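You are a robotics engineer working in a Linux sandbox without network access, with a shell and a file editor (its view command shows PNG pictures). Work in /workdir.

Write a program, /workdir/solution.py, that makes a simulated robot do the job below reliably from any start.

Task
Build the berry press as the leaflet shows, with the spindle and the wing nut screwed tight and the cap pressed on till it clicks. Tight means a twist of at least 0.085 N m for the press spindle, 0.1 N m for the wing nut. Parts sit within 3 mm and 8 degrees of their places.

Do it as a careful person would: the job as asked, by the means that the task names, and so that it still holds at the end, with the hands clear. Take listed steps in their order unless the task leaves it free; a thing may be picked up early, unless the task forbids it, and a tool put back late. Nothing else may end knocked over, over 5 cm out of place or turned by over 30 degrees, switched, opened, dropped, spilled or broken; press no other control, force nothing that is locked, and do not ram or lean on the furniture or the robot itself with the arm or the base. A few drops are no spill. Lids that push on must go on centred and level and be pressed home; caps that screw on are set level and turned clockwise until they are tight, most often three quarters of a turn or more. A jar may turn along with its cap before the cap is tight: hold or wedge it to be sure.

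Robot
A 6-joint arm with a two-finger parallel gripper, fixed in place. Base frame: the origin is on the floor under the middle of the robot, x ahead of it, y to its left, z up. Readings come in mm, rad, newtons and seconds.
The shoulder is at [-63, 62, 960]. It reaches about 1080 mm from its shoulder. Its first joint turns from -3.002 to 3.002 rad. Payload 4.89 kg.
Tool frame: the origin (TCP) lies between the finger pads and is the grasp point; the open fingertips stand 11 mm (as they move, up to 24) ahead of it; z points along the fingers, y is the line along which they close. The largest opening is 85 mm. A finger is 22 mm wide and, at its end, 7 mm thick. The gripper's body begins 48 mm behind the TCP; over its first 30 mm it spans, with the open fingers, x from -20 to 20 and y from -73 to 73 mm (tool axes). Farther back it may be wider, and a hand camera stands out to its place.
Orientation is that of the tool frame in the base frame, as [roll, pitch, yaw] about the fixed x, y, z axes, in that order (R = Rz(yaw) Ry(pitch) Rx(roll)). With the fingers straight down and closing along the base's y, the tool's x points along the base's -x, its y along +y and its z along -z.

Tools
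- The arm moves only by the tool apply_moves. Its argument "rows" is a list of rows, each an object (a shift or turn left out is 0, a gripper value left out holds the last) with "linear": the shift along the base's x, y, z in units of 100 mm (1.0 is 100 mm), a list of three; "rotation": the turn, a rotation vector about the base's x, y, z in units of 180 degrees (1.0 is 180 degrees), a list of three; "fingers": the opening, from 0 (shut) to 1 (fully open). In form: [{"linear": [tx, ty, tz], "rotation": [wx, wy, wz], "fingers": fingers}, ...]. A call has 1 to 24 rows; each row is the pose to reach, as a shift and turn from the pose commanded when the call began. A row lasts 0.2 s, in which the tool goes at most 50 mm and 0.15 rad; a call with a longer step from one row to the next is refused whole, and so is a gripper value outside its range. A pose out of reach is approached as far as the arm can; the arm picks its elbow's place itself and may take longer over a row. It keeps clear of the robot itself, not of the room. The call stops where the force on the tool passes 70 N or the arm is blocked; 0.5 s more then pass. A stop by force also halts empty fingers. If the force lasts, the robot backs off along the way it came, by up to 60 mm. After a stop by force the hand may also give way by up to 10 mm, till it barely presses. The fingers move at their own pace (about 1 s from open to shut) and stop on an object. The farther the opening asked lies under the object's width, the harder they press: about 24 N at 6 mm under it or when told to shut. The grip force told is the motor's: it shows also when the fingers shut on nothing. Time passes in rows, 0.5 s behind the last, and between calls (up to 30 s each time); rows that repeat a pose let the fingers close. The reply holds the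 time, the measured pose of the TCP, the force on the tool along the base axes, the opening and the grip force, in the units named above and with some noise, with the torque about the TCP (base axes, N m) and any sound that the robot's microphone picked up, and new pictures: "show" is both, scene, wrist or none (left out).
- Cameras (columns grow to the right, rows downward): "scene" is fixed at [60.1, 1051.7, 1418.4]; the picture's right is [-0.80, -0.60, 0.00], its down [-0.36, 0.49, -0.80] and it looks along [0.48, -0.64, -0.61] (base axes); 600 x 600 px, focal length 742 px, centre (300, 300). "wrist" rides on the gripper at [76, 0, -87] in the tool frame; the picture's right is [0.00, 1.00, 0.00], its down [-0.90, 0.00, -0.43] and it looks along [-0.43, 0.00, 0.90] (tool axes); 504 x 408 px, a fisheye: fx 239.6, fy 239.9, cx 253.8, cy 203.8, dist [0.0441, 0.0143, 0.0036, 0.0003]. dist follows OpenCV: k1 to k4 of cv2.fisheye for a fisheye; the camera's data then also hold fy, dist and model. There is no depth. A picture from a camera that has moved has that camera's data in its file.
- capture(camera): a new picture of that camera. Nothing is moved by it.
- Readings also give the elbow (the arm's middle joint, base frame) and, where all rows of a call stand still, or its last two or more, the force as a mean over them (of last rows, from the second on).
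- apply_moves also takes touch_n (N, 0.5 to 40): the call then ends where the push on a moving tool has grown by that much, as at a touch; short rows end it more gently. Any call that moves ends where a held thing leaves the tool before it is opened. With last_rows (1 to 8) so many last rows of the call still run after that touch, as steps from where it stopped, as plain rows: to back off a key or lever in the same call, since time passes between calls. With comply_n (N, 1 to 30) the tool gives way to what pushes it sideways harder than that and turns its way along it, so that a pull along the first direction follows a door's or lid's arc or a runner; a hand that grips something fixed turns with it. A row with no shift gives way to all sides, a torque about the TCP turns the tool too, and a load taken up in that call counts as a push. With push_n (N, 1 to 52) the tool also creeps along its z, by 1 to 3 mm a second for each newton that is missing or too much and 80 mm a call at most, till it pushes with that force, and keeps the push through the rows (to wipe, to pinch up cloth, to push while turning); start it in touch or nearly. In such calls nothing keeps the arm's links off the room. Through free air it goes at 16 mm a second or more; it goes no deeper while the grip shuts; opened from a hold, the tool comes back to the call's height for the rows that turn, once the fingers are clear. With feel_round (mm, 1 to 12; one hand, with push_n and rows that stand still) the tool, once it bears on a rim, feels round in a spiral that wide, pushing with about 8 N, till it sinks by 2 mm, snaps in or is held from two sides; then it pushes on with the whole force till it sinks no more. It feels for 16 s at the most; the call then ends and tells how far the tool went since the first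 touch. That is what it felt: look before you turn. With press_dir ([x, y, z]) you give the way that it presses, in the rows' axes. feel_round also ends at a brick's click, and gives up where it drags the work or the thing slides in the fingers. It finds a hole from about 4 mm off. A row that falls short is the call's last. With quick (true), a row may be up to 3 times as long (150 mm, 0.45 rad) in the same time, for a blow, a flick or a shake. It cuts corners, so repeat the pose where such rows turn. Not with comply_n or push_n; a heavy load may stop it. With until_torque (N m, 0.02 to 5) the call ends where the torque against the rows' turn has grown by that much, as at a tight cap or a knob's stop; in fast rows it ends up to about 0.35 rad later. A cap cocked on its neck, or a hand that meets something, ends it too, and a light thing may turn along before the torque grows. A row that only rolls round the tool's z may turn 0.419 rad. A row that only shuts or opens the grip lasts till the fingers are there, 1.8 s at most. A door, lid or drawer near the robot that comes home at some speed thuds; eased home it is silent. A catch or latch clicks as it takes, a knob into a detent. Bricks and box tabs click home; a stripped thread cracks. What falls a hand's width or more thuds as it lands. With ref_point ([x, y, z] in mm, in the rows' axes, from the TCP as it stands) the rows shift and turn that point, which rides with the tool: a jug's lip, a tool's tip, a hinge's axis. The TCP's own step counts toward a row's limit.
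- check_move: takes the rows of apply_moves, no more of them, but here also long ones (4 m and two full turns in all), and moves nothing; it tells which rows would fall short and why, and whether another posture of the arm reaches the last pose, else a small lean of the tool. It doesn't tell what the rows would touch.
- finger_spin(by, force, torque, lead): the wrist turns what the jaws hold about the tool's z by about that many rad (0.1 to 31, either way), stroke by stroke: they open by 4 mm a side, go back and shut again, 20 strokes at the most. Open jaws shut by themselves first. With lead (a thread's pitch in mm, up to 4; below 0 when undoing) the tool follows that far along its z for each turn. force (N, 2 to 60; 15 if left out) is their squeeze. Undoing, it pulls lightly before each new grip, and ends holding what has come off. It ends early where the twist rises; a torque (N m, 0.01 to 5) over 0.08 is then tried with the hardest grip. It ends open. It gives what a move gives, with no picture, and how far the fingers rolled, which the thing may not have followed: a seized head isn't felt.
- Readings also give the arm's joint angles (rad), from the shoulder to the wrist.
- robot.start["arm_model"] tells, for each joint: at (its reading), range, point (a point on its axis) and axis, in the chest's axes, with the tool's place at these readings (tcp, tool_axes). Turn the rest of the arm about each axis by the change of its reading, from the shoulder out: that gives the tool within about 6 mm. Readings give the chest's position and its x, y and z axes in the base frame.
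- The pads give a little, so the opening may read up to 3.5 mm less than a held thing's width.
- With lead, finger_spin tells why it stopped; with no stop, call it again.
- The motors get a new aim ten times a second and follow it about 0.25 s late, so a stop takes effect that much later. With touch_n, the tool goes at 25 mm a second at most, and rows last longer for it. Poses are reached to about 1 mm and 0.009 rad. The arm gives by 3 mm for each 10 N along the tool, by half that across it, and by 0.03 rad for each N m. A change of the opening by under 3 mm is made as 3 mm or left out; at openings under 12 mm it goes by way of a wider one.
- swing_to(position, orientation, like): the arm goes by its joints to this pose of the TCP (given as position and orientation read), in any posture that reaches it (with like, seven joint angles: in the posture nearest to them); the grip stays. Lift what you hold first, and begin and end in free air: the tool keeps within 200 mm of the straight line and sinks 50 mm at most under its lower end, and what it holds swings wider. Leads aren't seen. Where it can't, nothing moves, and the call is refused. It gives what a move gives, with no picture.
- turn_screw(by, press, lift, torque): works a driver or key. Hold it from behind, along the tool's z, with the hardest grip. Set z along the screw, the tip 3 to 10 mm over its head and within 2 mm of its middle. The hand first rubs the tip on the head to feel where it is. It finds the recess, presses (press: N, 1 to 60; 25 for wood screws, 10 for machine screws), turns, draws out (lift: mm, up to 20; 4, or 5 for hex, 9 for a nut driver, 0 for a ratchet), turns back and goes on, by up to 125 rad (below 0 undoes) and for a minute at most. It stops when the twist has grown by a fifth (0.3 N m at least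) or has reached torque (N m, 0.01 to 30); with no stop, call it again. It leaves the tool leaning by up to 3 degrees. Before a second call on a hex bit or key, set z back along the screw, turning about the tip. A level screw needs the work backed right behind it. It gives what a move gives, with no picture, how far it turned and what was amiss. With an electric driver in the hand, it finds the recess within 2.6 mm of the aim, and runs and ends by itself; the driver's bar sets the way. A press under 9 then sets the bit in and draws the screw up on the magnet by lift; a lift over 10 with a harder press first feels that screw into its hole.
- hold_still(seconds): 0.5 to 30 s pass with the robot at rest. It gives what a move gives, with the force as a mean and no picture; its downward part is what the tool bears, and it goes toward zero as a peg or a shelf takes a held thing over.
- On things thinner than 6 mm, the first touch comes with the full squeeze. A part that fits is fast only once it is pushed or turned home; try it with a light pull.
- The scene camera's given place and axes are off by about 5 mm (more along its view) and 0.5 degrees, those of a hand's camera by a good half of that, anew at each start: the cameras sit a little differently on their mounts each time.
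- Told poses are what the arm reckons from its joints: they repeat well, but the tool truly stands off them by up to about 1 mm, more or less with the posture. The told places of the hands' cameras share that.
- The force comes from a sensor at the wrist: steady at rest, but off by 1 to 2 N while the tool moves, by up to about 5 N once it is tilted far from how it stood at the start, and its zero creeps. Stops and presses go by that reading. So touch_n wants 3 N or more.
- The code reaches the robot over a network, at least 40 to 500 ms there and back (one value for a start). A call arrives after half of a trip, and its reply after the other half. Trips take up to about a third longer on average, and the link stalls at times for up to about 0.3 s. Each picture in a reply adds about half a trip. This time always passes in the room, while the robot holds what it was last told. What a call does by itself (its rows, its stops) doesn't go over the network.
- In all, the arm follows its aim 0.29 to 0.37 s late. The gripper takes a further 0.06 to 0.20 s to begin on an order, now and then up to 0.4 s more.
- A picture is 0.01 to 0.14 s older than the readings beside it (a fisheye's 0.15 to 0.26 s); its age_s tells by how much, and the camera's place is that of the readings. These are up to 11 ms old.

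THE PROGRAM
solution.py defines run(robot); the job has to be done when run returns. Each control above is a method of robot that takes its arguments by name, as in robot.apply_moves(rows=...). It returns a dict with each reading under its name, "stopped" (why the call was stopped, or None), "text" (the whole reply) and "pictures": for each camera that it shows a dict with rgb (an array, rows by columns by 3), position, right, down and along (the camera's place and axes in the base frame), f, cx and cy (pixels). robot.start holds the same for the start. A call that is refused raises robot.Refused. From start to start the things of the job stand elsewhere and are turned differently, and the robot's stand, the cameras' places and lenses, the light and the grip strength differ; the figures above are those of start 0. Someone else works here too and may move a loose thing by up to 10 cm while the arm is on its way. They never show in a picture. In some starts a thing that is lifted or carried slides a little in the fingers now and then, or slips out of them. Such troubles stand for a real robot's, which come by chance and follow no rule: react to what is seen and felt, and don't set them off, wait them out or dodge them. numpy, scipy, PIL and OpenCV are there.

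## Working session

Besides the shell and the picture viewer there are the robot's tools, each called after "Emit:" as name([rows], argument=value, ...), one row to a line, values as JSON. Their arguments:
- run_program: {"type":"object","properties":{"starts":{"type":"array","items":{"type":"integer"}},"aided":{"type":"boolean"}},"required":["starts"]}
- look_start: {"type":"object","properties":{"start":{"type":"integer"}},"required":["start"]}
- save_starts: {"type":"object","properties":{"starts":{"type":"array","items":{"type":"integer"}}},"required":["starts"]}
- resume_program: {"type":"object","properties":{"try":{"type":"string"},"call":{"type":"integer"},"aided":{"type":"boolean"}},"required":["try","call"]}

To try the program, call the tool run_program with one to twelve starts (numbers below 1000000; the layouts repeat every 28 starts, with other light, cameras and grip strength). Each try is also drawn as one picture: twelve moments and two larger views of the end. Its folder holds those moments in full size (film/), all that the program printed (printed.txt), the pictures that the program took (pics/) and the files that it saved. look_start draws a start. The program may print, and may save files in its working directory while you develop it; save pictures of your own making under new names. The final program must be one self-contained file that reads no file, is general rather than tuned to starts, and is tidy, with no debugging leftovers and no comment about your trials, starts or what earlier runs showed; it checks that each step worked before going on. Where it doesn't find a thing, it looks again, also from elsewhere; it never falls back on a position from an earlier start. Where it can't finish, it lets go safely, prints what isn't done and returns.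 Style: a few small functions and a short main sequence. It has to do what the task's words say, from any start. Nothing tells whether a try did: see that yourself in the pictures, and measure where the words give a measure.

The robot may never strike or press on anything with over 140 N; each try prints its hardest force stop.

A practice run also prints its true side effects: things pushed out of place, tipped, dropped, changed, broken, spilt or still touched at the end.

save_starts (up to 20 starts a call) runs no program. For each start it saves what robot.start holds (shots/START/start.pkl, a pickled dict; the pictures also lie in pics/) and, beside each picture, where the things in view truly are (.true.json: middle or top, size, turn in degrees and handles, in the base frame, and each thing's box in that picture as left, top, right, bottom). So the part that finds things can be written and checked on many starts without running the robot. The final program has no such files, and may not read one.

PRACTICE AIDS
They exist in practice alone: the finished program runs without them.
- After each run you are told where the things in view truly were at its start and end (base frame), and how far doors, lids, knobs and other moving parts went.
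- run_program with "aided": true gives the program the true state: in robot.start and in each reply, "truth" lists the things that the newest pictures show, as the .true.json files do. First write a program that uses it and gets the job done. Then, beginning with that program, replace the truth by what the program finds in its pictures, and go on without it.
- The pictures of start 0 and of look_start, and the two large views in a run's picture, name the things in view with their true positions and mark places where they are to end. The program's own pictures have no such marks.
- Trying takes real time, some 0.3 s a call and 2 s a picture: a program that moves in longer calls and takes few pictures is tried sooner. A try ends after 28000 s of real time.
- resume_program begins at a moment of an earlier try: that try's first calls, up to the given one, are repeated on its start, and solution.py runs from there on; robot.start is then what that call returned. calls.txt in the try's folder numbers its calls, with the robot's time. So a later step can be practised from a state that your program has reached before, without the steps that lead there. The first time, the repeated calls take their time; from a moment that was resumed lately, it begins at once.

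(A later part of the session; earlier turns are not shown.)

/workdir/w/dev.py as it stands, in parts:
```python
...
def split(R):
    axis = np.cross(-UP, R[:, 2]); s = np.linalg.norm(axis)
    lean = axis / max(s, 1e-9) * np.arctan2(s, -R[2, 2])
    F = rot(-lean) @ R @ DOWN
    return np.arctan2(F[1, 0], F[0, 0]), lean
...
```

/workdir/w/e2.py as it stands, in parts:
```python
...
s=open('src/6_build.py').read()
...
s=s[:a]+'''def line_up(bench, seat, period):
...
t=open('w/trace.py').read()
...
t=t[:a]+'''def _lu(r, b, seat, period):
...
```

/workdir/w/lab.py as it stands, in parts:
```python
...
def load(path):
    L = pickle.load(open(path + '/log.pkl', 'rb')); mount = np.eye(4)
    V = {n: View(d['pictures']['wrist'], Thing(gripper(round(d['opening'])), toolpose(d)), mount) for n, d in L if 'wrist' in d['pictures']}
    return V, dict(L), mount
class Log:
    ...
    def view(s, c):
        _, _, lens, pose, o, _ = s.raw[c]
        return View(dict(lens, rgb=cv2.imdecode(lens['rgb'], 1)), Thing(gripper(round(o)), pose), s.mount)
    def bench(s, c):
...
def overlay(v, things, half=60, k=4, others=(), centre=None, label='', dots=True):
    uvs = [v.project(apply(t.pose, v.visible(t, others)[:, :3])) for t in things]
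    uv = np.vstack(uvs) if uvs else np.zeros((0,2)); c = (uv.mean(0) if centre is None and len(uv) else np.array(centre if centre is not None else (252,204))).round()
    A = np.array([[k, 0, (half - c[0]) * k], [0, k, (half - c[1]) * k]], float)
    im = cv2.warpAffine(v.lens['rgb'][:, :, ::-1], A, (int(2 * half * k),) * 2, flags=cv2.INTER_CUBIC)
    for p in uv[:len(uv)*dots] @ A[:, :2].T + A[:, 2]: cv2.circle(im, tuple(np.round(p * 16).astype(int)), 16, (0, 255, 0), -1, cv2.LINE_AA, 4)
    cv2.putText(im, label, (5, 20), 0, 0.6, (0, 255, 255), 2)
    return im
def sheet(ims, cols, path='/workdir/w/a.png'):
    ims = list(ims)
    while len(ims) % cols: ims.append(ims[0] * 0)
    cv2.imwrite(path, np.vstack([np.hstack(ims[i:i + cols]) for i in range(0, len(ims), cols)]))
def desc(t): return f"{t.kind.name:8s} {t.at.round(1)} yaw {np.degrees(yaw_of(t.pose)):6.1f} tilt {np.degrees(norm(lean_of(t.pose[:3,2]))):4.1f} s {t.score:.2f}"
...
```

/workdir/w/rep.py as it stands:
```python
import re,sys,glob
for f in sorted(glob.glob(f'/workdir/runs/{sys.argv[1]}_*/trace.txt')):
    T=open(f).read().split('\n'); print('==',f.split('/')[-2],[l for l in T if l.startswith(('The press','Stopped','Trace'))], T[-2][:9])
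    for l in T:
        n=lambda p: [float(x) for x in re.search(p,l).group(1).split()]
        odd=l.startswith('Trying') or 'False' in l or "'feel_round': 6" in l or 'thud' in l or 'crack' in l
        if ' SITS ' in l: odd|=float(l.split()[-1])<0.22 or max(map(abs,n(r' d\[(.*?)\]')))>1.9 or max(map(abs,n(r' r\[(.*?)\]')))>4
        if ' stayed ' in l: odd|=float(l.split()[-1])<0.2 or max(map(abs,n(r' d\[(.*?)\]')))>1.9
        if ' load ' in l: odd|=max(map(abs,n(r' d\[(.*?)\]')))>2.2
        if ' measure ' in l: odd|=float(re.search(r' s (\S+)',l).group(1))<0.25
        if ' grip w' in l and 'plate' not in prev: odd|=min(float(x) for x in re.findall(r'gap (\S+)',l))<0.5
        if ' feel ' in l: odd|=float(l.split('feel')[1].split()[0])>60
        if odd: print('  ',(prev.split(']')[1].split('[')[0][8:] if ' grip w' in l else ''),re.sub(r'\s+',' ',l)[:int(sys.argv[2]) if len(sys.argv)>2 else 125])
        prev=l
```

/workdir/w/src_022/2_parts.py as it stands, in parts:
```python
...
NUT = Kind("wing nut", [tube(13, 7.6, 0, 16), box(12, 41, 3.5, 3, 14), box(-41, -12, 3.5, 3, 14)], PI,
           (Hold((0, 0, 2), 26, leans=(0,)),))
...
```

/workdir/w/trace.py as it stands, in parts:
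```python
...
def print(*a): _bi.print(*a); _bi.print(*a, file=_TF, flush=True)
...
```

```bash
cd /workdir; cat w/lab.py; cat w/trace.py; ls runs/023_start42 runs/023_start42/pics | head -30; python3 w/rep.py 023 | tail -80
```

```text
import glob, pickle, time, sys
exec(''.join(open(f).read() for f in sorted(glob.glob('/workdir/src/[0-9]*.py'))))
np.set_printoptions(precision=2, suppress=True, linewidth=170)
KINDS={k.name:k for k in [k for g in KIT for k in g]+[PAN]}
def toolpose(d):
    T = np.eye(4); T[:3,:3] = Rotation.from_euler('xyz', d['orientation']).as_matrix(); T[:3,3] = d['position']; return T
def load(path):
    L = pickle.load(open(path + '/log.pkl', 'rb')); mount = np.eye(4)
    V = {n: View(d['pictures']['wrist'], Thing(gripper(round(d['opening'])), toolpose(d)), mount) for n, d in L if 'wrist' in d['pictures']}
    return V, dict(L), mount
class Log:
        L = pickle.load(open('/workdir/runs/' + path + '/log.pkl', 'rb'))
        s.raw = {e[1]: e for e in L if e[0] == 'view'}; s.calls = {e[1]: e for e in L if e[0] == 'call'}; s.ids = list(s.raw)
        s.mount = s.raw[s.ids[-1]][5]['mount'].copy()
    def view(s, c):
        _, _, lens, pose, o, _ = s.raw[c]
        return View(dict(lens, rgb=cv2.imdecode(lens['rgb'], 1)), Thing(gripper(round(o)), pose), s.mount)
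    def bench(s, c):
        _, _, _, pose, o, st = s.raw[c]; b = Bench.__new__(Bench)
        b.arm = type('A', (), dict(pose=pose, aim=pose, opening=o))()
        b.board = None if st['board'] is None else Thing(BOARD, st['board']); b.leaflet = b.board and Thing(LEAFLET, b.board.pose @ frame((148, 0, 0)))
        b.pan = None if st['pan'] is None else Thing(PAN, st['pan'])
        b.loose = [Thing(KINDS[n], p) for n, p in st['loose']]
        for n, p in st['built']: b.loose.append(Thing(KINDS[n], p)); b.build_in(b.loose[-1], p)
        b.truth = st.get('truth'); b.tried = []
        l = st['load']; b.load = l and Load(KINDS[l[0]], l[1], width=l[2], taken_at=l[3])
        return b
def overlay(v, things, half=60, k=4, others=(), centre=None, label='', dots=True):
    uvs = [v.project(apply(t.pose, v.visible(t, others)[:, :3])) for t in things]
    uv = np.vstack(uvs) if uvs else np.zeros((0,2)); c = (uv.mean(0) if centre is None and len(uv) else np.array(centre if centre is not None else (252,204))).round()
    A = np.array([[k, 0, (half - c[0]) * k], [0, k, (half - c[1]) * k]], float)
    im = cv2.warpAffine(v.lens['rgb'][:, :, ::-1], A, (int(2 * half * k),) * 2, flags=cv2.INTER_CUBIC)
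    for p in uv[:len(uv)*dots] @ A[:, :2].T + A[:, 2]: cv2.circle(im, tuple(np.round(p * 16).astype(int)), 16, (0, 255, 0), -1, cv2.LINE_AA, 4)
    cv2.putText(im, label, (5, 20), 0, 0.6, (0, 255, 255), 2)
    return im
def sheet(ims, cols, path='/workdir/w/a.png'):
    ims = list(ims)
    while len(ims) % cols: ims.append(ims[0] * 0)
    cv2.imwrite(path, np.vstack([np.hstack(ims[i:i + cols]) for i in range(0, len(ims), cols)]))
def desc(t): return f"{t.kind.name:8s} {t.at.round(1)} yaw {np.degrees(yaw_of(t.pose)):6.1f} tilt {np.degrees(norm(lean_of(t.pose[:3,2]))):4.1f} s {t.score:.2f}"
def dm(a, b):
    m = inv(a) @ b
    return f"d{m[:3,3].round(1)} r{np.degrees(turn_of(m)).round(1)}"


# ======== DEV TRACE ========
import pickle as _pk, time as _tm, traceback as _tb, builtins as _bi
_LOG, _S = [], dict(built=[], fit=None, n=0, t=0.0, calls=0)
np.set_printoptions(precision=1, suppress=True, linewidth=200)
_TF = open('trace.txt', 'w')
def _p(*a): _bi.print(f"[{_S['t']:6.1f} c{_S['calls']}]", *a, file=_TF, flush=True)
def print(*a): _bi.print(*a); _bi.print(*a, file=_TF, flush=True)
def _d(t): return f"{t.kind.name} {t.at.round(1)} yaw {np.degrees(yaw_of(t.pose)):.1f} tilt {np.degrees(norm(lean_of(t.pose[:3,2]))):.1f} s {t.score:.2f}"
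def _m(a, b):
    m = inv(a) @ b
    return f"d{m[:3,3].round(1)} r{np.degrees(turn_of(m)).round(1)}"
def _wrap(owner, name, after):
    get, put = (owner.get, owner.__setitem__) if isinstance(owner, dict) else (lambda n: getattr(owner, n), lambda n, v: setattr(owner, n, v))
    f = get(name)
    def g(*a, **k):
        r = f(*a, **k); after(r, *a, **k); return r
    put(name, g)
_G = globals()
_wrap(_G, 'fit', lambda r, views, thing, *a, **k: _S.update(fit=(thing.pose.copy(), r)))
def _lastfit(): return f"{_m(_S['fit'][0], _S['fit'][1].pose)} s {_S['fit'][1].score:.2f}"
def _call(r, arm, control, **k):
    y = arm.reply; _S['t'] = y['time']; _S['calls'] += 1
    _LOG.append(('call', _S['calls'], control, {a: b for a, b in k.items() if a != 'rows'}, {a: b for a, b in y.items() if a not in ('pictures', 'truth')}))
    if 'rows' in k and k.get('touch_n', 0) > 5 or y['stopped'] and 'touch_n' not in k or y.get('heard') or control != 'apply_moves' or 'push_n' in k:
        _p('   call', control, {a: b for a, b in k.items() if a != 'rows'}, 'stopped:', y['stopped'], 'heard:', y.get('heard'), y['position'], 'F', y['wrist_force'], 'T', y['torque'], 'o', y['opening'],
           [l for l in y['text'].split('\n') if l.split(':')[0] not in y and l.strip() and l.strip()[0] not in '[]'])
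_wrap(Arm, 'call', _call)
def _view(v, arm):
    _S['calls'] += 1; _S['n'] += 1; _S['vpose'] = arm.pose; b = _S.get('bench')
    state = dict(mount=arm.mount.copy(), board=b.board and b.board.pose, pan=b.pan and b.pan.pose, loose=[(t.kind.name, t.pose) for t in b.loose],
                 built=list(_S['built']), truth=_S.get('truth'), load=b.load and (b.load.kind.name, b.load.pose, b.load.width, b.load.taken_at))
    _LOG.append(('view', _S['calls'], dict(v.lens, rgb=cv2.imencode('.png', v.lens['rgb'])[1]), arm.pose, arm.opening, state))
_wrap(Arm, 'view', _view)
_wrap(Bench, '__init__', lambda r, b, robot: _S.update(bench=b))
def _stock(r, b):
    _p('stock', _d(b.board), '|', _d(b.pan), 'mount', b.arm.mount[:3, 3], turn_of(b.arm.mount) * 100)
    _p('   staves', ' '.join(f'{t.score:.2f}' for t in b.loose if t.kind is STAVE))
    for t in b.loose:
        if t.kind is not STAVE: _p('  ', _d(t))
_wrap(Bench, 'take_stock', _stock)
_measure = Bench.measure
def _meas(b, thing):
    old = thing.pose; sc = []; r0 = _G['rated']
    def rr(views, *a):
        t = r0(views, *a)
        if len(views) == 1: sc.append(round(float(t.score), 2))
        return t
    _G['rated'] = rr
    try: ok = _measure(b, thing)
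    finally: _G['rated'] = r0
    _p('measure', ok, _lastfit()[-4:], _d(thing), _m(old, thing.pose), sc); return ok
Bench.measure = _meas
_wrap(Bench, 'has_stayed', lambda r, b, t, v: _p('  stayed', t.kind.name, r, _lastfit()))
def _lu(r, b, seat, period):
    t = b.carried(_S['vpose'])[0]; mid = apply(t.pose, [0, 0, t.kind.points[:, 2].max() / 2])
    for x in _S.get('truth') or []:
        if t.kind.name in x['name'] and norm(mid - x['centre']) < 20: _p('  load', t.kind.name, f"d{(x['centre'] - mid).round(1)} tilt {x['tilt']}")
_wrap(_G, 'line_up', _lu)
_wrap(Bench, 'build_in', lambda r, b, part, seat: _S['built'].append((part.kind.name, seat)))
class _Proxy:
    def __init__(s, robot): s._r = robot
    def __getattr__(s, n): return getattr(s._r, n)
    def capture(s, **k):
        r = s._r.capture(**k); _S['truth'] = r.get('truth'); return r
_wrap(_G, 'sits_at', lambda r, b, part, seat: _p('  SITS', part.kind.name, r, _lastfit()))
_wrap(_G, 'choose_grip', lambda r, b, part, seat: _p('  grip w', r[2], *['yaw %.0f lean %.0f gap %.1f |' % (np.degrees(yaw_of(g @ DOWN)), np.degrees(norm(lean_of(-g[:3, 2]))), b.gaps(g, r[2] + SLACK, 10, part).min()) for g in r[:2]]))
_wrap(Arm, 'feel_to', lambda r, arm, goal: _p('  feel', round(r, 1), 'touch' if arm.reply['stopped'] else '', (arm.pose - goal)[:2, 3], 'F', arm.reply['wrist_force'], 'o', arm.opening))
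_run = run
def run(robot):
    t0 = _tm.process_time()
    try: _run(_Proxy(robot))
    except Exception: _tb.print_exc(file=__import__('sys').stdout)
    _p('cpu', round(_tm.process_time() - t0), 'views', _S['n'])
    _pk.dump(_LOG, open('log.pkl', 'wb'))
runs/023_start42:
calls.txt
film
film.png
log.pkl
pics
printed.txt
solution.py
trace.txt

runs/023_start42/pics:
000_scene.json
000_scene.png
000_wrist.json
000_wrist.png
003_wrist.json
003_wrist.png
005_wrist.json
005_wrist.png
008_wrist.json
008_wrist.png
010_wrist.json
010_wrist.png
013_wrist.json
013_wrist.png
015_wrist.json
015_wrist.png
018_wrist.json
018_wrist.png
020_wrist.json
== 023_start29 ['The press is built.'] [1301.2 c
    True 0.35 wing nut  [1047.0 c380] grip w 26 yaw -29 lean 9 gap -2.1 | yaw 108 lean 0 gap 6.0 |
== 023_start33 ['The press is built.'] [1166.3 c
    Trying again: the stave slipped out of the fingers.
    [ 359.1 c165] measure False 0.03 stave [487.8 595.5 750. ] yaw -179.2 tilt 0.0 s 1.00 d[0. 0. 0.] r[0. 0. 0.] []
    [ 569.9 c273] stayed spindle True d[ 2. -0.7 0. ] r[0. 0. 0.] s 0.41
    [1103.3 c464] SITS wing nut True d[-0.4 0. 2.1] r[-0.2 0.2 1.5] s 0.32
    [1110.9 c468] measure False 0.00 cap [620. 11.4 739.9] yaw -0.0 tilt 0.0 s 0.68 d[0. 0. 0.] r[0. 0. 0.] []
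== 023_start34 ['The press is built.'] [1081.9 c
== 023_start35 ['The press is built.'] [1111.0 c
== 023_start37 ['The press is built.'] [1305.7 c
    [ 931.9 c377] measure False 0.16 wing nut [330.1 336.4 745.5] yaw 84.5 tilt 6.5 s 0.33 d[ 0. -0. -0.] r[ 0. 0. -0.] []
    [ 947.3 c387] measure False 0.04 wing nut [339.7 315.4 746.1] yaw 70.3 tilt 4.6 s 0.33 d[-0. 0. 0.] r[-0. 0. 0.] []
    [ 962.4 c397] measure False 0.00 wing nut [317.4 426.2 739.4] yaw 74.6 tilt 5.3 s 0.33 d[0. 0. 0.] r[-0. -0. 0.] []
    [1186.5 c517] measure True 0.10 cap [328.6 370.5 742.9] yaw 1.8 tilt 92.0 s 0.24 d[-0.5 0.3 16.7] r[ 1. 178.8 -1.9] [0.15, 0.
    True 0.10 cap  [1186.5 c517] grip w 21.6 yaw 0 lean 0 gap -1.2 | yaw 124 lean 0 gap 7.0 |
    Trying again: the fingers missed the cap.
    True 0.12 cap  [1202.4 c527] grip w 21.6 yaw -180 lean 0 gap -0.8 | yaw -56 lean 0 gap 7.1 |
    [1210.8 c530] stayed cap False d[-0.2 -0. -4.4] r[-0.4 0. 0. ] s 0.15
    Trying again: the cap has moved.
    [1223.5 c537] measure False 0.13 cap [328.5 370.4 743.4] yaw 1.9 tilt 92.8 s 0.27 d[-0. 0. 0.] r[-0. 0. -0.] []
    [1246.0 c549] stayed cap True d[ 0. -0.5 -2.3] r[-0.3 -0. 0. ] s 0.54
== 023_start40 ['Stopped: the cap could not be fitted. Not done: cap.'] [1223.7 c
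    [1061.9 c452] SITS wing nut True d[ 0.2 -0.1 2.1] r[-0.3 0.3 0.5] s 0.36
    [1069.3 c456] measure False 0.35 cap [510.8 84. 739.8] yaw -0.0 tilt 0.0 s 0.67 d[0. 0. 0.] r[0. 0. 0.] [0.64, 0.02]
    Trying again: the cap slipped out of the fingers.
    [1097.6 c473] call apply_moves {} stopped: None heard: thud, thud [522.7, 204.5, 853.3] F [0.4, -0.9, -0.4] T [0.13, 0.04, 0.
    [1104.3 c478] measure False 0.01 cap [522.5 204.1 750. ] yaw 11.6 tilt 0.0 s 1.00 d[0. 0. 0.] r[ 0. 0. -0.] []
    True 0.11 cap  [1120.5 c488] grip w 21.6 yaw 0 lean 0 gap -2.9 | yaw 108 lean 0 gap 6.7 |
    Trying again: the fingers missed the cap.
    True 0.09 cap  [1136.6 c498] grip w 21.6 yaw 1 lean 0 gap -3.2 | yaw 108 lean 0 gap 6.8 |
    Trying again: the fingers missed the cap.
    True 0.08 cap  [1152.5 c508] grip w 21.6 yaw 0 lean 0 gap -2.0 | yaw 108 lean 0 gap 6.8 |
    Trying again: the fingers missed the cap.
    True 0.08 cap  [1168.2 c518] grip w 21.6 yaw 1 lean 40 gap -5.6 | yaw -0 lean 50 gap 1.7 |
    [1172.7 c520] stayed cap False d[-0. -0.8 3.4] r[-0.3 -0. -0. ] s 0.01
    Trying again: the cap has moved.
    True 0.08 cap  [1181.8 c526] grip w 21.6 yaw 0 lean 40 gap -5.4 | yaw -0 lean 50 gap 1.7 |
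    [1186.3 c528] stayed cap False d[-0. -0.1 4.2] r[0.1 0. 0. ] s -0.02
    Trying again: the cap has moved.
    True 0.07 cap  [1195.3 c534] grip w 21.6 yaw 1 lean 0 gap -2.9 | yaw 108 lean 0 gap 6.8 |
    [1199.2 c536] stayed cap True d[ 0. -0.3 -0.1] r[-0.2 -0. -0. ] s 0.19
    Trying again: the fingers missed the cap.
    True 0.08 cap  [1211.3 c544] grip w 21.6 yaw 0 lean 0 gap -3.0 | yaw 108 lean 0 gap 6.7 |
    Trying again: the fingers missed the cap.
== 023_start41 ['The press is built.'] [1091.0 c
== 023_start42 ['Stopped: the wing nut could not be fitted. Not done: wing nut, cap.'] [1057.9 c
    True 0.47 wing nut  [ 931.9 c376] grip w 26 yaw 25 lean 0 gap -3.8 | yaw 43 lean 0 gap 6.0 |
    Trying again: the fingers missed the wing nut.
    True 0.44 wing nut  [ 948.2 c386] grip w 26 yaw 25 lean 0 gap -3.6 | yaw 43 lean 0 gap 6.0 |
    Trying again: the fingers missed the wing nut.
    True 0.47 wing nut  [ 964.5 c396] grip w 26 yaw 25 lean 0 gap -3.6 | yaw 43 lean 0 gap 6.0 |
    Trying again: the fingers missed the wing nut.
    True 0.47 wing nut  [ 980.4 c406] grip w 26 yaw 25 lean 0 gap -3.7 | yaw 43 lean 0 gap 6.0 |
    Trying again: the fingers missed the wing nut.
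    True 0.44 wing nut  [ 996.5 c416] grip w 26 yaw 25 lean 0 gap -3.7 | yaw 43 lean 0 gap 6.0 |
    Trying again: the fingers missed the wing nut.
    True 0.46 wing nut  [1012.8 c426] grip w 26 yaw 24 lean 0 gap -3.7 | yaw 43 lean 0 gap 6.0 |
    Trying again: the fingers missed the wing nut.
    True 0.47 wing nut  [1028.7 c436] grip w 26 yaw 25 lean 0 gap -3.7 | yaw 43 lean 0 gap 6.0 |
    Trying again: the fingers missed the wing nut.
    True 0.47 wing nut  [1044.6 c446] grip w 26 yaw 25 lean 0 gap -3.9 | yaw 43 lean 0 gap 6.0 |
    Trying again: the fingers missed the wing nut.
== 023_start44 ['The press is built.'] [1092.5 c
== 023_start45 ['The press is built.'] [1089.4 c
    [ 99.9 c37] measure True 0.23 stave [535. 750.6 750. ] yaw 179.4 tilt 0.0 s 0.23 d[ 0.1 -0.2 0.1] r[0. 0. 1.] [0.25, 0.27]
== 023_start52 ['Stopped: the wing nut could not be fitted. Not done: wing nut, cap.'] [1237.5 c
    Trying again: the wing nut did not catch its thread.
    Trying again: the wing nut did not catch its thread.
    True 0.43 wing nut  [1154.9 c478] grip w 26 yaw 7 lean 0 gap 0.4 | yaw 7 lean 0 gap 6.0 |
    Trying again: the fingers missed the wing nut.
    Trying again: the fingers missed the wing nut.
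    True 0.43 wing nut  [1183.2 c498] grip w 26 yaw 5 lean 0 gap 0.3 | yaw 7 lean 0 gap 6.0 |
    Trying again: the fingers missed the wing nut.
    Trying again: the fingers missed the wing nut.
    True 0.43 wing nut  [1211.3 c518] grip w 26 yaw 6 lean 0 gap 0.3 | yaw 7 lean 0 gap 6.0 |
    Trying again: the fingers missed the wing nut.
    Trying again: the fingers missed the wing nut.
== 023_start53 ['The press is built.'] [1024.2 c
```

```bash
cd /workdir; grep -n "c37[0-9]\]\|c38[0-9]\]" runs/023_start42/trace.txt | cut -c1-260; head -14 runs/023_start42/trace.txt; cat runs/023_start42/printed.txt | tail -30 | cut -c1-400
```

```text
130:[ 924.7 c372]   SITS washer True d[ 0.6  0.5 -1. ] r[-0.5  0.4 -0. ] s 0.53
131:[ 931.9 c376] measure True 0.47 wing nut [333.1 175.4 740.2] yaw 24.6 tilt 0.0 s 0.47 d[0.1 0.3 0.2] r[ 0.   0.  -1.7] [0.49, 0.44]
132:[ 931.9 c376]   grip w 26 yaw 25 lean 0 gap -3.8 | yaw 43 lean 0 gap 6.0 |
133:[ 935.6 c378]   stayed wing nut True d[0.  0.5 0. ] r[0.  0.  0.1] s 0.47
134:[ 938.4 c379]   feel 7.1 touch [ 0.7 -0.3] F [0.1, 0.2, 0.9] o 40.5
136:[ 948.2 c386] measure True 0.44 wing nut [333.2 175.3 740.3] yaw 24.7 tilt 0.0 s 0.44 d[ 0.  -0.1  0.1] r[0.  0.  0.1] [0.47, 0.4]
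137:[ 948.2 c386]   grip w 26 yaw 25 lean 0 gap -3.6 | yaw 43 lean 0 gap 6.0 |
138:[ 952.0 c388]   stayed wing nut True d[-0.1  0.7  0. ] r[0. 0. 0.] s 0.49
139:[ 954.7 c389]   feel 6.8 touch [0.3 0.1] F [0.6, 0.5, 0.9] o 40.5
[ 132.8 c57] stock board [425.1 569.6 740. ] yaw -0.0 tilt 0.0 s 0.44 | pan [431.7 585.5 749.9] yaw 42.5 tilt 0.0 s 0.54 mount [ 2.4 -1.6  9.1] [0.4 0.4 0.3]
[ 132.8 c57]    staves 0.35 0.34 0.33 0.31 0.31 0.30 0.30 0.29 0.29 0.26
[ 132.8 c57]    hoop [494.7 810.4 749.9] yaw 89.2 tilt 0.0 s 0.57
[ 132.8 c57]    spindle [509.9 430.6 750. ] yaw 0.0 tilt 0.0 s 0.37
[ 132.8 c57]    plate [504.9 310.4 749.8] yaw 0.0 tilt 0.0 s 0.68
[ 132.8 c57]    block [295.7 385.2 749.9] yaw 37.2 tilt 0.0 s 0.51
[ 132.8 c57]    block [399.8 405.3 749.9] yaw 89.5 tilt 0.0 s 0.40
[ 132.8 c57]    wing nut [333.1 175.  740. ] yaw 26.3 tilt 0.0 s 0.41
[ 132.8 c57]    cap [298.9 321.4 749.9] yaw 0.0 tilt 0.0 s 0.65
[ 132.8 c57]    washer [497.3 138.7 739.9] yaw 89.5 tilt 0.0 s 0.62
[ 162.4 c61] measure True 0.44 stave [384.8 900.6 750. ] yaw -0.1 tilt 0.0 s 0.44 d[0.2 0.5 0. ] r[ 0.   0.  -0.6] [0.28, 0.53]
[ 162.4 c61]   grip w 22 yaw 90 lean 23 gap 10.0 | yaw 43 lean 23 gap 10.0 |
[ 166.2 c63]   stayed stave True d[-0.2  0.7  0. ] r[ 0.   0.  -0.2] s 0.57
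[ 169.1 c64]   feel -0.5  [ 0.1 -0.2] F [0.3, -0.4, 1.4] o 36.5
Trying again: the fingers missed the wing nut.
Trying again: the fingers missed the wing nut.
Trying again: the fingers missed the wing nut.
Trying again: the fingers missed the wing nut.
Trying again: the fingers missed the wing nut.
Trying again: the fingers missed the wing nut.
Trying again: the fingers missed the wing nut.
Trying again: the fingers missed the wing nut.
Stopped: the wing nut could not be fitted. Not done: wing nut, cap.
```

```bash
cd /workdir; cat > w/t1.py <<'E'
from lab import *
L=Log('023_start42')
ids=[c for c in L.ids if 370<=c<=382]; print(ids)
b=L.bench(ids[2]); nut=[t for t in b.loose if t.kind is NUT][0]
print(desc(nut)); print([desc(t) for t in b.loose]); print(desc(b.board), desc(b.pan))
ims=[overlay(L.view(c),[nut],half=90,k=2.8) for c in ids[:3]]
sheet(ims,3)
E
cd w; python3 t1.py
```

```text
[370, 372, 374, 376, 378]
wing nut [333.1 175.  740. ] yaw   26.3 tilt  0.0 s 1.00
['wing nut [333.1 175.  740. ] yaw   26.3 tilt  0.0 s 1.00', 'cap      [298.9 321.4 749.9] yaw    0.0 tilt  0.0 s 1.00']
board    [425.1 569.6 740. ] yaw   -0.0 tilt  0.0 s 1.00 pan      [431.7 585.5 749.9] yaw   42.5 tilt  0.0 s 1.00
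```

View /workdir/w/a.png

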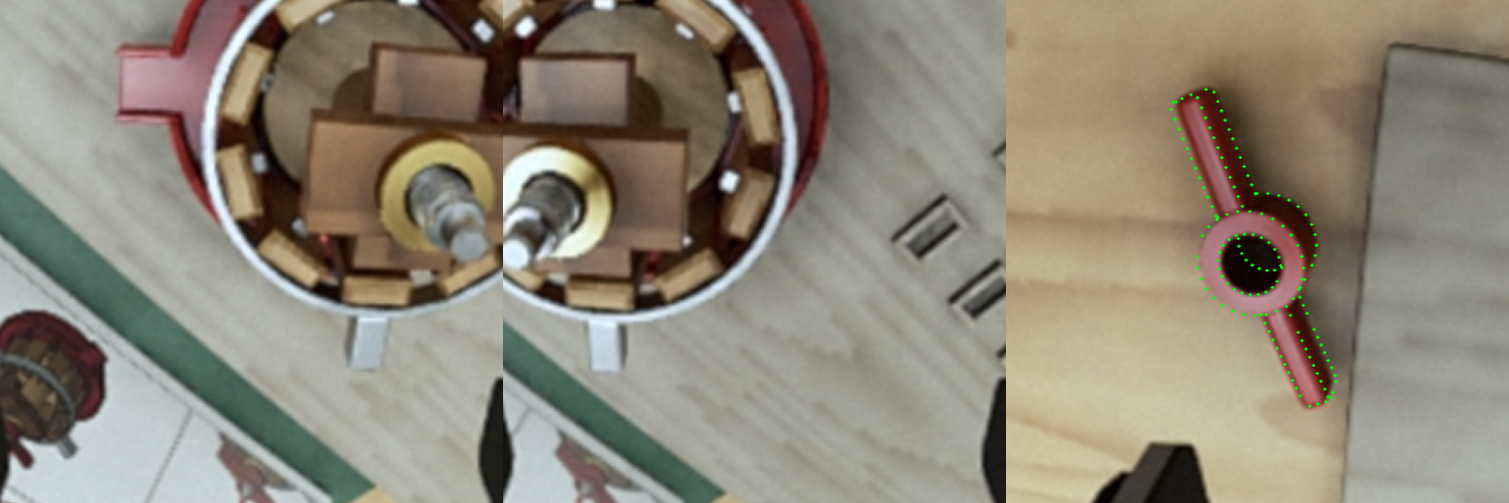

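```bash
cd /workdir; head -11 runs/023_start52/trace.txt | cut -c1-200; sed -n '/SITS washer/,$p' runs/023_start52/trace.txt | cut -c1-230 | head -70
```

```text
[  58.1 c33] stock board [475.9 520.4 740. ] yaw -0.0 tilt 0.0 s 0.45 | pan [473.7 532.  750. ] yaw -173.3 tilt 0.0 s 0.56 mount [-1.4  4.1 -1.2] [-0.5  0.2 -0.2]
[  58.1 c33]    staves 0.37 0.36 0.35 0.35 0.35 0.32 0.30 0.30 0.28 0.27
[  58.1 c33]    hoop [545.7 761.3 749.9] yaw 90.1 tilt 0.0 s 0.52
[  58.1 c33]    spindle [561.  381.4 749.9] yaw 0.0 tilt 0.0 s 0.43
[  58.1 c33]    plate [555.9 261.1 749.6] yaw 0.0 tilt 0.0 s 0.63
[  58.1 c33]    block [380.9 356.2 749.6] yaw 90.1 tilt 0.0 s 0.60
[  58.1 c33]    block [451.  356.  749.8] yaw 90.1 tilt 0.0 s 0.51
[  58.1 c33]    wing nut [482.8 121.  739.8] yaw 4.9 tilt 0.0 s 0.40
[  58.1 c33]    cap [363.7  96.2 739.9] yaw 0.0 tilt 0.0 s 0.64
[  58.1 c33]    washer [369.9 236.  749.6] yaw 0.4 tilt 0.0 s 0.54
[  97.8 c38] measure True 0.43 stave [435.6 851.1 749.9] yaw 179.5 tilt 0.0 s 0.43 d[-0.  -0.2  0. ] r[0.  0.  0.5] [0.41, 0.38]
[ 831.4 c350]   SITS washer True d[ 0.3 -0.6 -1.7] r[0.3 0.  0. ] s 0.53
[ 838.0 c354] measure True 0.43 wing nut [483.  121.1 739.9] yaw 5.6 tilt 0.0 s 0.43 d[0.2 0.1 0.1] r[0.  0.  0.7] [0.42, 0.44]
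[ 838.0 c354]   grip w 26 yaw 6 lean 0 gap 2.4 | yaw 7 lean 0 gap 6.0 |
[ 840.9 c356]   stayed wing nut True d[-0.2 -0.1  0. ] r[ 0.   0.  -0.9] s 0.45
[ 843.7 c357]   feel 1.8 touch [-0.3  0.1] F [-1.1, -0.3, 0.6] o 40.3
[ 855.2 c363]   stayed pan True d[-0.6 -0.3  0. ] r[ 0.  0. -0.] s 0.38
[ 859.2 c365]   feel 8.3 touch [0.1 0.1] F [-0.9, -0.2, -1.5] o 25.9
[ 861.6 c366]    call apply_moves {'push_n': 10, 'press_dir': [0, 0, -1]} stopped: None heard: None [473.8, 531.9, 914.6] F [-2.9, -2.3, 7.9] T [0.02, -0.12, 0.0] o 25.9 []
[ 867.2 c367]    call apply_moves {'push_n': 5} stopped: None heard: None [474.1, 531.4, 914.6] F [-0.7, -3.1, 4.3] T [-0.07, -0.14, 0.03] o 25.9 []
[ 870.0 c368]    call apply_moves {'touch_n': 10.3} stopped: None heard: None [474.0, 531.5, 922.0] F [-0.7, -0.2, -1.7] T [0.04, -0.09, 0.0] o 25.9 []
[ 877.5 c371]   stayed pan True d[-0.5 -0.6  0. ] r[ 0.   0.  -0.2] s 0.33
[ 882.0 c373]   feel -0.2  [ 0.3 -0. ] F [-0.2, -0.3, -0.8] o 25.9
[ 887.6 c374]    call apply_moves {'push_n': 5} stopped: None heard: None [473.1, 531.7, 914.6] F [2.6, -1.9, 5.4] T [0.0, -0.19, 0.06] o 25.9 []
[ 890.4 c375]    call apply_moves {'touch_n': 11.4} stopped: None heard: None [473.0, 531.5, 920.0] F [4.6, -0.4, -3.7] T [0.01, -0.18, 0.03] o 25.9 []
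[ 897.8 c378]   stayed pan True d[-0.4 -0.5  0. ] r[ 0.   0.  -0.1] s 0.32
[ 901.9 c380]   feel 10.1 touch [-0.  -0.2] F [-0.6, -0.3, -0.2] o 25.9
[ 904.3 c381]    call apply_moves {'push_n': 10, 'press_dir': [0, 0, -1]} stopped: None heard: None [474.3, 531.8, 930.2] F [-4.5, -2.7, 8.8] T [-0.02, 0.07, 0.03] o 25.9 []
[ 905.4 c382]   feel 8.6 touch [0.2 0.3] F [-3.0, -1.0, -0.1] o 25.9
[ 909.6 c383]    call apply_moves {'push_n': 10, 'press_dir': [0, 0, -1], 'feel_round': 4} stopped: stopped in row 8: it sank and bears again, or is held from two sides; the commanded pose is now the measured one heard: None [473.
[ 915.3 c384]    call apply_moves {'push_n': 5} stopped: None heard: None [473.8, 531.5, 914.2] F [-0.5, -2.8, 4.6] T [-0.08, -0.09, 0.03] o 25.9 []
[ 918.1 c385]    call apply_moves {'touch_n': 10.6} stopped: None heard: None [473.5, 531.8, 921.9] F [-0.9, -0.5, -1.8] T [0.05, -0.09, 0.02] o 25.9 []
[ 925.5 c388]   stayed pan True d[-0.6 -0.5  0. ] r[ 0.   0.  -0.1] s 0.28
[ 929.6 c390]   feel 8.9 touch [-0.2 -0.1] F [-1.2, 0.9, -0.7] o 25.9
[ 932.0 c391]    call apply_moves {'push_n': 10, 'press_dir': [0, 0, -1]} stopped: None heard: None [473.5, 531.0, 914.1] F [-2.5, 2.5, 3.0] T [0.12, -0.12, 0.04] o 25.9 []
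[ 937.6 c392]    call apply_moves {'push_n': 5} stopped: None heard: None [473.7, 530.7, 914.1] F [-1.5, 0.5, 3.9] T [-0.02, -0.06, 0.06] o 25.9 []
[ 940.4 c393]    call apply_moves {'touch_n': 9.9} stopped: None heard: None [473.9, 530.7, 921.2] F [-0.8, 0.5, -2.0] T [0.04, -0.11, 0.02] o 25.9 []
[ 947.8 c396]   stayed pan True d[-0.5 -0.7  0. ] r[ 0.   0.  -0.1] s 0.31
[ 951.9 c398]   feel 8.9 touch [-0.1 -0.5] F [-0.8, -0.8, 0.2] o 25.9
[ 954.3 c399]    call apply_moves {'push_n': 10, 'press_dir': [0, 0, -1]} stopped: None heard: None [473.4, 533.1, 929.8] F [-1.5, -4.3, 8.3] T [-0.12, -0.04, 0.03] o 25.9 []
[ 955.5 c400]   feel 8.2 touch [ 0.  -0.3] F [-1.0, -0.7, 0.4] o 25.9
[ 959.4 c401]    call apply_moves {'push_n': 10, 'press_dir': [0, 0, -1], 'feel_round': 4} stopped: stopped in row 8: it sank and bears again, or is held from two sides; the commanded pose is now the measured one heard: None [473.
[ 965.0 c402]    call apply_moves {'push_n': 5} stopped: None heard: None [474.0, 531.6, 913.8] F [-0.1, -3.4, 2.5] T [-0.1, -0.12, 0.04] o 25.9 []
[ 967.8 c403]    call apply_moves {'touch_n': 8.5} stopped: None heard: None [473.6, 531.7, 922.2] F [-0.6, -0.5, -1.3] T [0.03, -0.1, 0.0] o 25.9 []
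Trying again: the wing nut did not catch its thread.
[ 976.0 c406]   feel 1.9 touch [0.  0.3] F [-0.4, -0.6, 0.3] o 25.9
[ 985.9 c412] measure True 0.32 pan [474.2 532.5 750.1] yaw -173.4 tilt 0.0 s 0.32 d[-0.5 -0.4  0.1] r[ 0.   0.  -0.1] [0.3, 0.34]
[ 996.5 c416] measure True 0.43 wing nut [482.8 122.4 739.9] yaw 4.0 tilt 0.0 s 0.43 d[-0.1  0.9  1.1] r[ 0.1  0.1 -1.6] [0.45, 0.4]
[ 996.5 c416]   grip w 26 yaw 4 lean 0 gap 1.4 | yaw 7 lean 0 gap 6.0 |
[ 999.4 c418]   stayed wing nut True d[ 0.1 -0.1  0. ] r[0.  0.  0.9] s 0.45
[1002.4 c419]   feel 1.8 touch [ 0.5 -0.4] F [-1.0, -0.9, 0.5] o 40.3
[1013.6 c425]   stayed pan True d[-0.2 -0.2  0. ] r[0.  0.  0.1] s 0.29
[1017.7 c427]   feel 8.9 touch [-0.  -0.5] F [-1.0, -1.1, 0.0] o 25.9
[1020.0 c428]    call apply_moves {'push_n': 10, 'press_dir': [0, 0, -1]} stopped: None heard: None [473.7, 532.4, 913.8] F [-3.6, -2.5, 12.3] T [-0.03, -0.1, 0.02] o 25.9 []
[1025.7 c429]    call apply_moves {'push_n': 5} stopped: None heard: None [474.4, 531.6, 914.0] F [-1.0, -3.2, 4.3] T [-0.1, -0.09, 0.05] o 25.9 []
[1028.5 c430]    call apply_moves {'touch_n': 10.3} stopped: None heard: None [474.3, 531.6, 921.5] F [-1.3, -0.6, -1.8] T [0.02, -0.13, 0.01] o 25.9 []
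[1035.8 c433]   stayed pan True d[-0.5 -0.2  0. ] r[ 0.   0.  -0.1] s 0.29
[1040.3 c435]   feel 0.0  [ 0.7 -0.1] F [-0.6, 0.1, -0.8] o 25.9
[1045.9 c436]    call apply_moves {'push_n': 5} stopped: None heard: None [473.5, 531.6, 913.9] F [0.3, 0.3, 3.7] T [-0.02, -0.12, 0.03] o 25.9 []
[1048.7 c437]    call apply_moves {'touch_n': 9.7} stopped: None heard: None [473.8, 531.7, 921.0] F [-0.4, -0.1, -1.3] T [0.04, -0.09, 0.01] o 25.9 []
[1056.0 c440]   stayed pan True d[-0.1 -0.1  0. ] r[ 0.   0.  -0.1] s 0.31
[1060.0 c442]   feel 10.4 touch [-0.   0.3] F [-0.9, -0.2, 1.0] o 25.9
[1062.4 c443]    call apply_moves {'push_n': 10, 'press_dir': [0, 0, -1]} stopped: None heard: None [475.5, 533.4, 931.1] F [-1.9, -1.1, 8.7] T [-0.02, -0.05, 0.03] o 25.9 []
[1063.5 c444]   feel 10.2 touch [0. 0.] F [-0.6, -0.2, 0.8] o 25.9
[1068.6 c445]    call apply_moves {'push_n': 10, 'press_dir': [0, 0, -1], 'feel_round': 4} stopped: stopped in row 8: it sank and bears again, or is held from two sides; the commanded pose is now the measured one heard: None [474.
[1074.2 c446]    call apply_moves {'push_n': 5} stopped: None heard: None [474.8, 531.2, 913.8] F [-1.4, -0.4, 4.1] T [-0.01, -0.1, 0.07] o 25.9 []
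[1076.9 c447]    call apply_moves {'touch_n': 10.1} stopped: None heard: None [474.4, 531.2, 921.7] F [-0.7, 0.0, -1.6] T [0.0, -0.13, 0.02] o 25.9 []
[1084.4 c450]   stayed pan True d[ 0.1 -0.4  0. ] r[0. 0. 0.] s 0.27
[1088.5 c452]   feel 8.0 touch [-0.1  0.4] F [-1.2, 0.2, -1.7] o 25.9
[1090.8 c453]    call apply_moves {'push_n': 10, 'press_dir': [0, 0, -1]} stopped: None heard: None [473.9, 532.0, 913.8] F [-2.8, -1.3, 10.1] T [-0.04, -0.08, 0.01] o 25.9 []
[1096.5 c454]    call apply_moves {'push_n': 5} stopped: None heard: None [474.7, 531.1, 913.7] F [-1.2, -0.1, 3.9] T [-0.05, -0.12, 0.05] o 25.9 []
[1099.2 c455]    call apply_moves {'touch_n': 9.9} stopped: None heard: None [474.6, 531.0, 921.1] F [-0.9, -0.5, -1.5] T [0.06, -0.12, 0.01] o 25.9 []
[1106.6 c458]   stayed pan True d[-0.3 -0.2  0. ] r[0. 0. 0.] s 0.28
[1110.6 c460]   feel 9.6 touch [ 0.1 -0.6] F [-1.2, -0.3, -0.2] o 25.9
[1113.0 c461]    call apply_moves {'push_n': 10, 'press_dir': [0, 0, -1]} stopped: None heard: None [473.5, 533.2, 929.6] F [-1.7, -3.4, 8.1] T [-0.21, -0.05, 0.03] o 25.9 []
[1114.2 c462]   feel 8.4 touch [-0.1 -0.1] F [-1.3, -0.2, 0.1] o 25.9
[1118.0 c463]    call apply_moves {'push_n': 10, 'press_dir': [0, 0, -1], 'feel_round': 4} stopped: stopped in row 8: it sank and bears again, or is held from two sides; the commanded pose is now the measured one heard: None [473.
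[1123.6 c464]    call apply_moves {'push_n': 5} stopped: None heard: None [474.2, 531.8, 913.5] F [-0.7, -1.4, 4.9] T [-0.09, -0.08, 0.02] o 25.9 []
[1126.5 c465]    call apply_moves {'touch_n': 10.9} stopped: None heard: None [473.8, 531.8, 921.3] F [-1.1, -0.4, -1.8] T [0.03, -0.14, 0.0] o 25.9 []
Trying again: the wing nut did not catch its thread.
[1134.9 c468]   feel 2.0 touch [0.4 0.3] F [-0.8, 0.1, 0.4] o 25.9
```

```bash
cd /workdir; sed -n '/SITS washer/,$p' runs/023_start34/trace.txt | cut -c1-230 | head -14; cat > w/t1.py <<'E'
from lab import *
L=Log('023_start52')
ids=[c for c in L.ids if 348<=c<=372]; print(ids)
b=L.bench(356); nut=[t for t in b.loose if t.kind is NUT][0]
ims=[overlay(L.view(c),[nut],half=90,k=2.8,dots=False) for c in (352,354,356)]
ims+=[overlay(L.view(c),[b.pan],half=90,k=2.8,dots=False,centre=cen) for c,cen in ((348,(300,130)),(363,(252,220)),(371,(252,220)))]
sheet(ims,3)
E
cd w; python3 t1.py
```

```text
[ 859.1 c355]   SITS washer True d[-0.3  0.4 -1.5] r[-0.1 -0.1 -0. ] s 0.49
[ 865.5 c359] measure True 0.49 wing nut [480.8 235.6 749.9] yaw 89.8 tilt 0.0 s 0.49 d[-0.2  0.2 -0.1] r[0.  0.  0.1] [0.46, 0.5]
[ 865.5 c359]   grip w 26 yaw 90 lean 0 gap 3.1 | yaw 116 lean 0 gap 6.0 |
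[ 870.6 c361]   stayed wing nut True d[-0.1  0.4  0. ] r[0. 0. 0.] s 0.52
[ 873.5 c362]   feel -0.5  [0.  0.2] F [0.0, -0.6, 0.0] o 40.5
[ 880.5 c366]   stayed pan True d[0.2 0.6 0. ] r[ 0.   0.  -0.2] s 0.36
[ 884.8 c368]   feel 8.3 touch [-0.2 -0.4] F [-0.5, -0.3, -1.0] o 26.0
[ 887.2 c369]    call apply_moves {'push_n': 10, 'press_dir': [0, 0, -1]} stopped: None heard: None [537.4, 543.5, 920.3] F [-2.0, -1.6, 9.8] T [-0.01, 0.06, -0.02] o 26.0 []
[ 892.9 c370]    call apply_moves {'push_n': 5} stopped: None heard: None [537.4, 543.5, 919.6] F [-5.0, -1.1, 4.5] T [-0.01, 0.02, -0.01] o 26.0 []
[ 895.2 c371]    call apply_moves {'touch_n': 10.5} stopped: stopped in row 8: the force on the tool changed by as much as was asked; the commanded pose now lies on the row's line, as far along as the tool got heard: None [537.3, 
[1027.5 c443]    call apply_moves {'until_torque': 0.18} stopped: stopped in row 4: the torque grew by the amount asked; the commanded pose is now the measured one heard: None [537.9, 544.1, 911.6] F [-0.3, -0.1, -0.2] T [0.05, -0
[1037.4 c450]   SITS wing nut True d[ 0.3 -0.6 -0.1] r[-0.6 -0.3  0.6] s 0.42
[1044.6 c454] measure True 0.56 cap [476.4 154.5 749.7] yaw 0.0 tilt 0.0 s 0.56 d[-0.2 -0.7 -0.1] r[0. 0. 0.] [0.55, 0.52]
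[1044.6 c454]   grip w 21.6 yaw 0 lean 0 gap 6.9 | yaw 26 lean 0 gap 8.2 |
[348, 350, 352, 354, 356, 363, 371]
```

View /workdir/w/a.png

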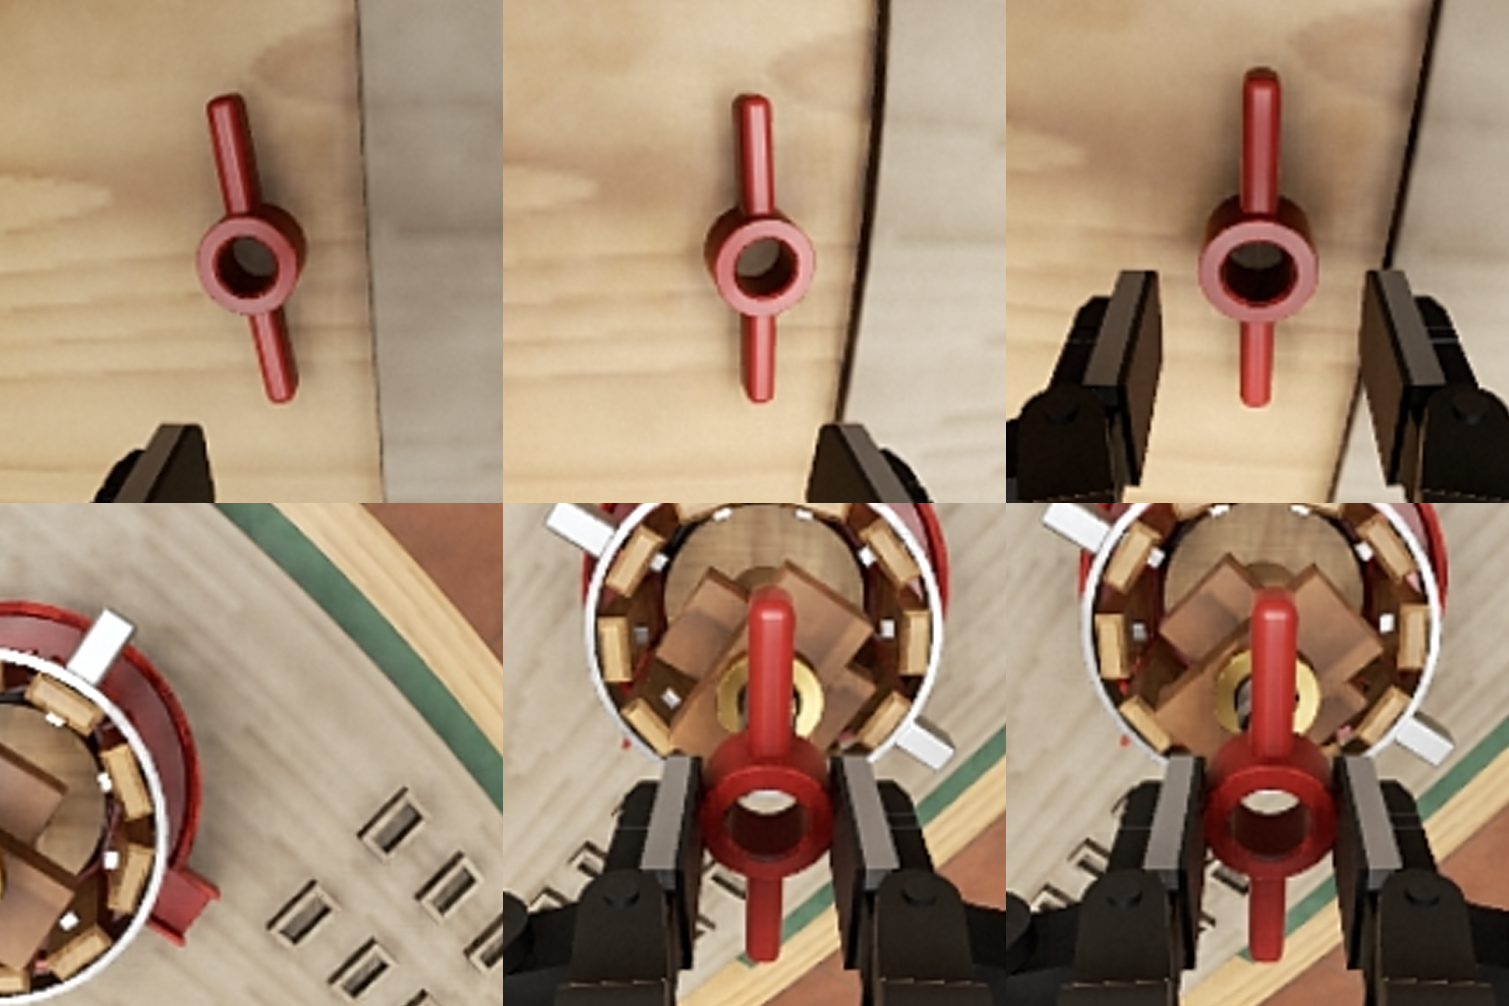

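```bash
cd /workdir; ls shots; python3 - <<'E'
import json,glob
for f in sorted(glob.glob('shots/*/pics/*scene.true.json'), key=lambda s:int(s.split('/')[1])):
    d=json.load(open(f))
    L=d if isinstance(d,list) else d.get('things',d)
    print(f.split('/')[1], [(t['name'], t.get('centre'), t.get('tilt'), t.get('turn')) for t in L if any(k in t['name'] for k in ('nut','knob','cap'))])
E
```

```text
0
1
10
11
12
13
14
15
16
17
18
19
2
20
21
22
23
24
25
26
27
3
4
5
6
7
8
9
0 []
1 []
2 []
3 []
4 []
5 []
6 []
7 []
8 []
9 []
10 []
11 []
12 []
13 []
14 []
15 []
16 []
17 []
18 []
19 []
20 []
21 []
22 []
23 []
24 []
25 []
26 []
27 []
```

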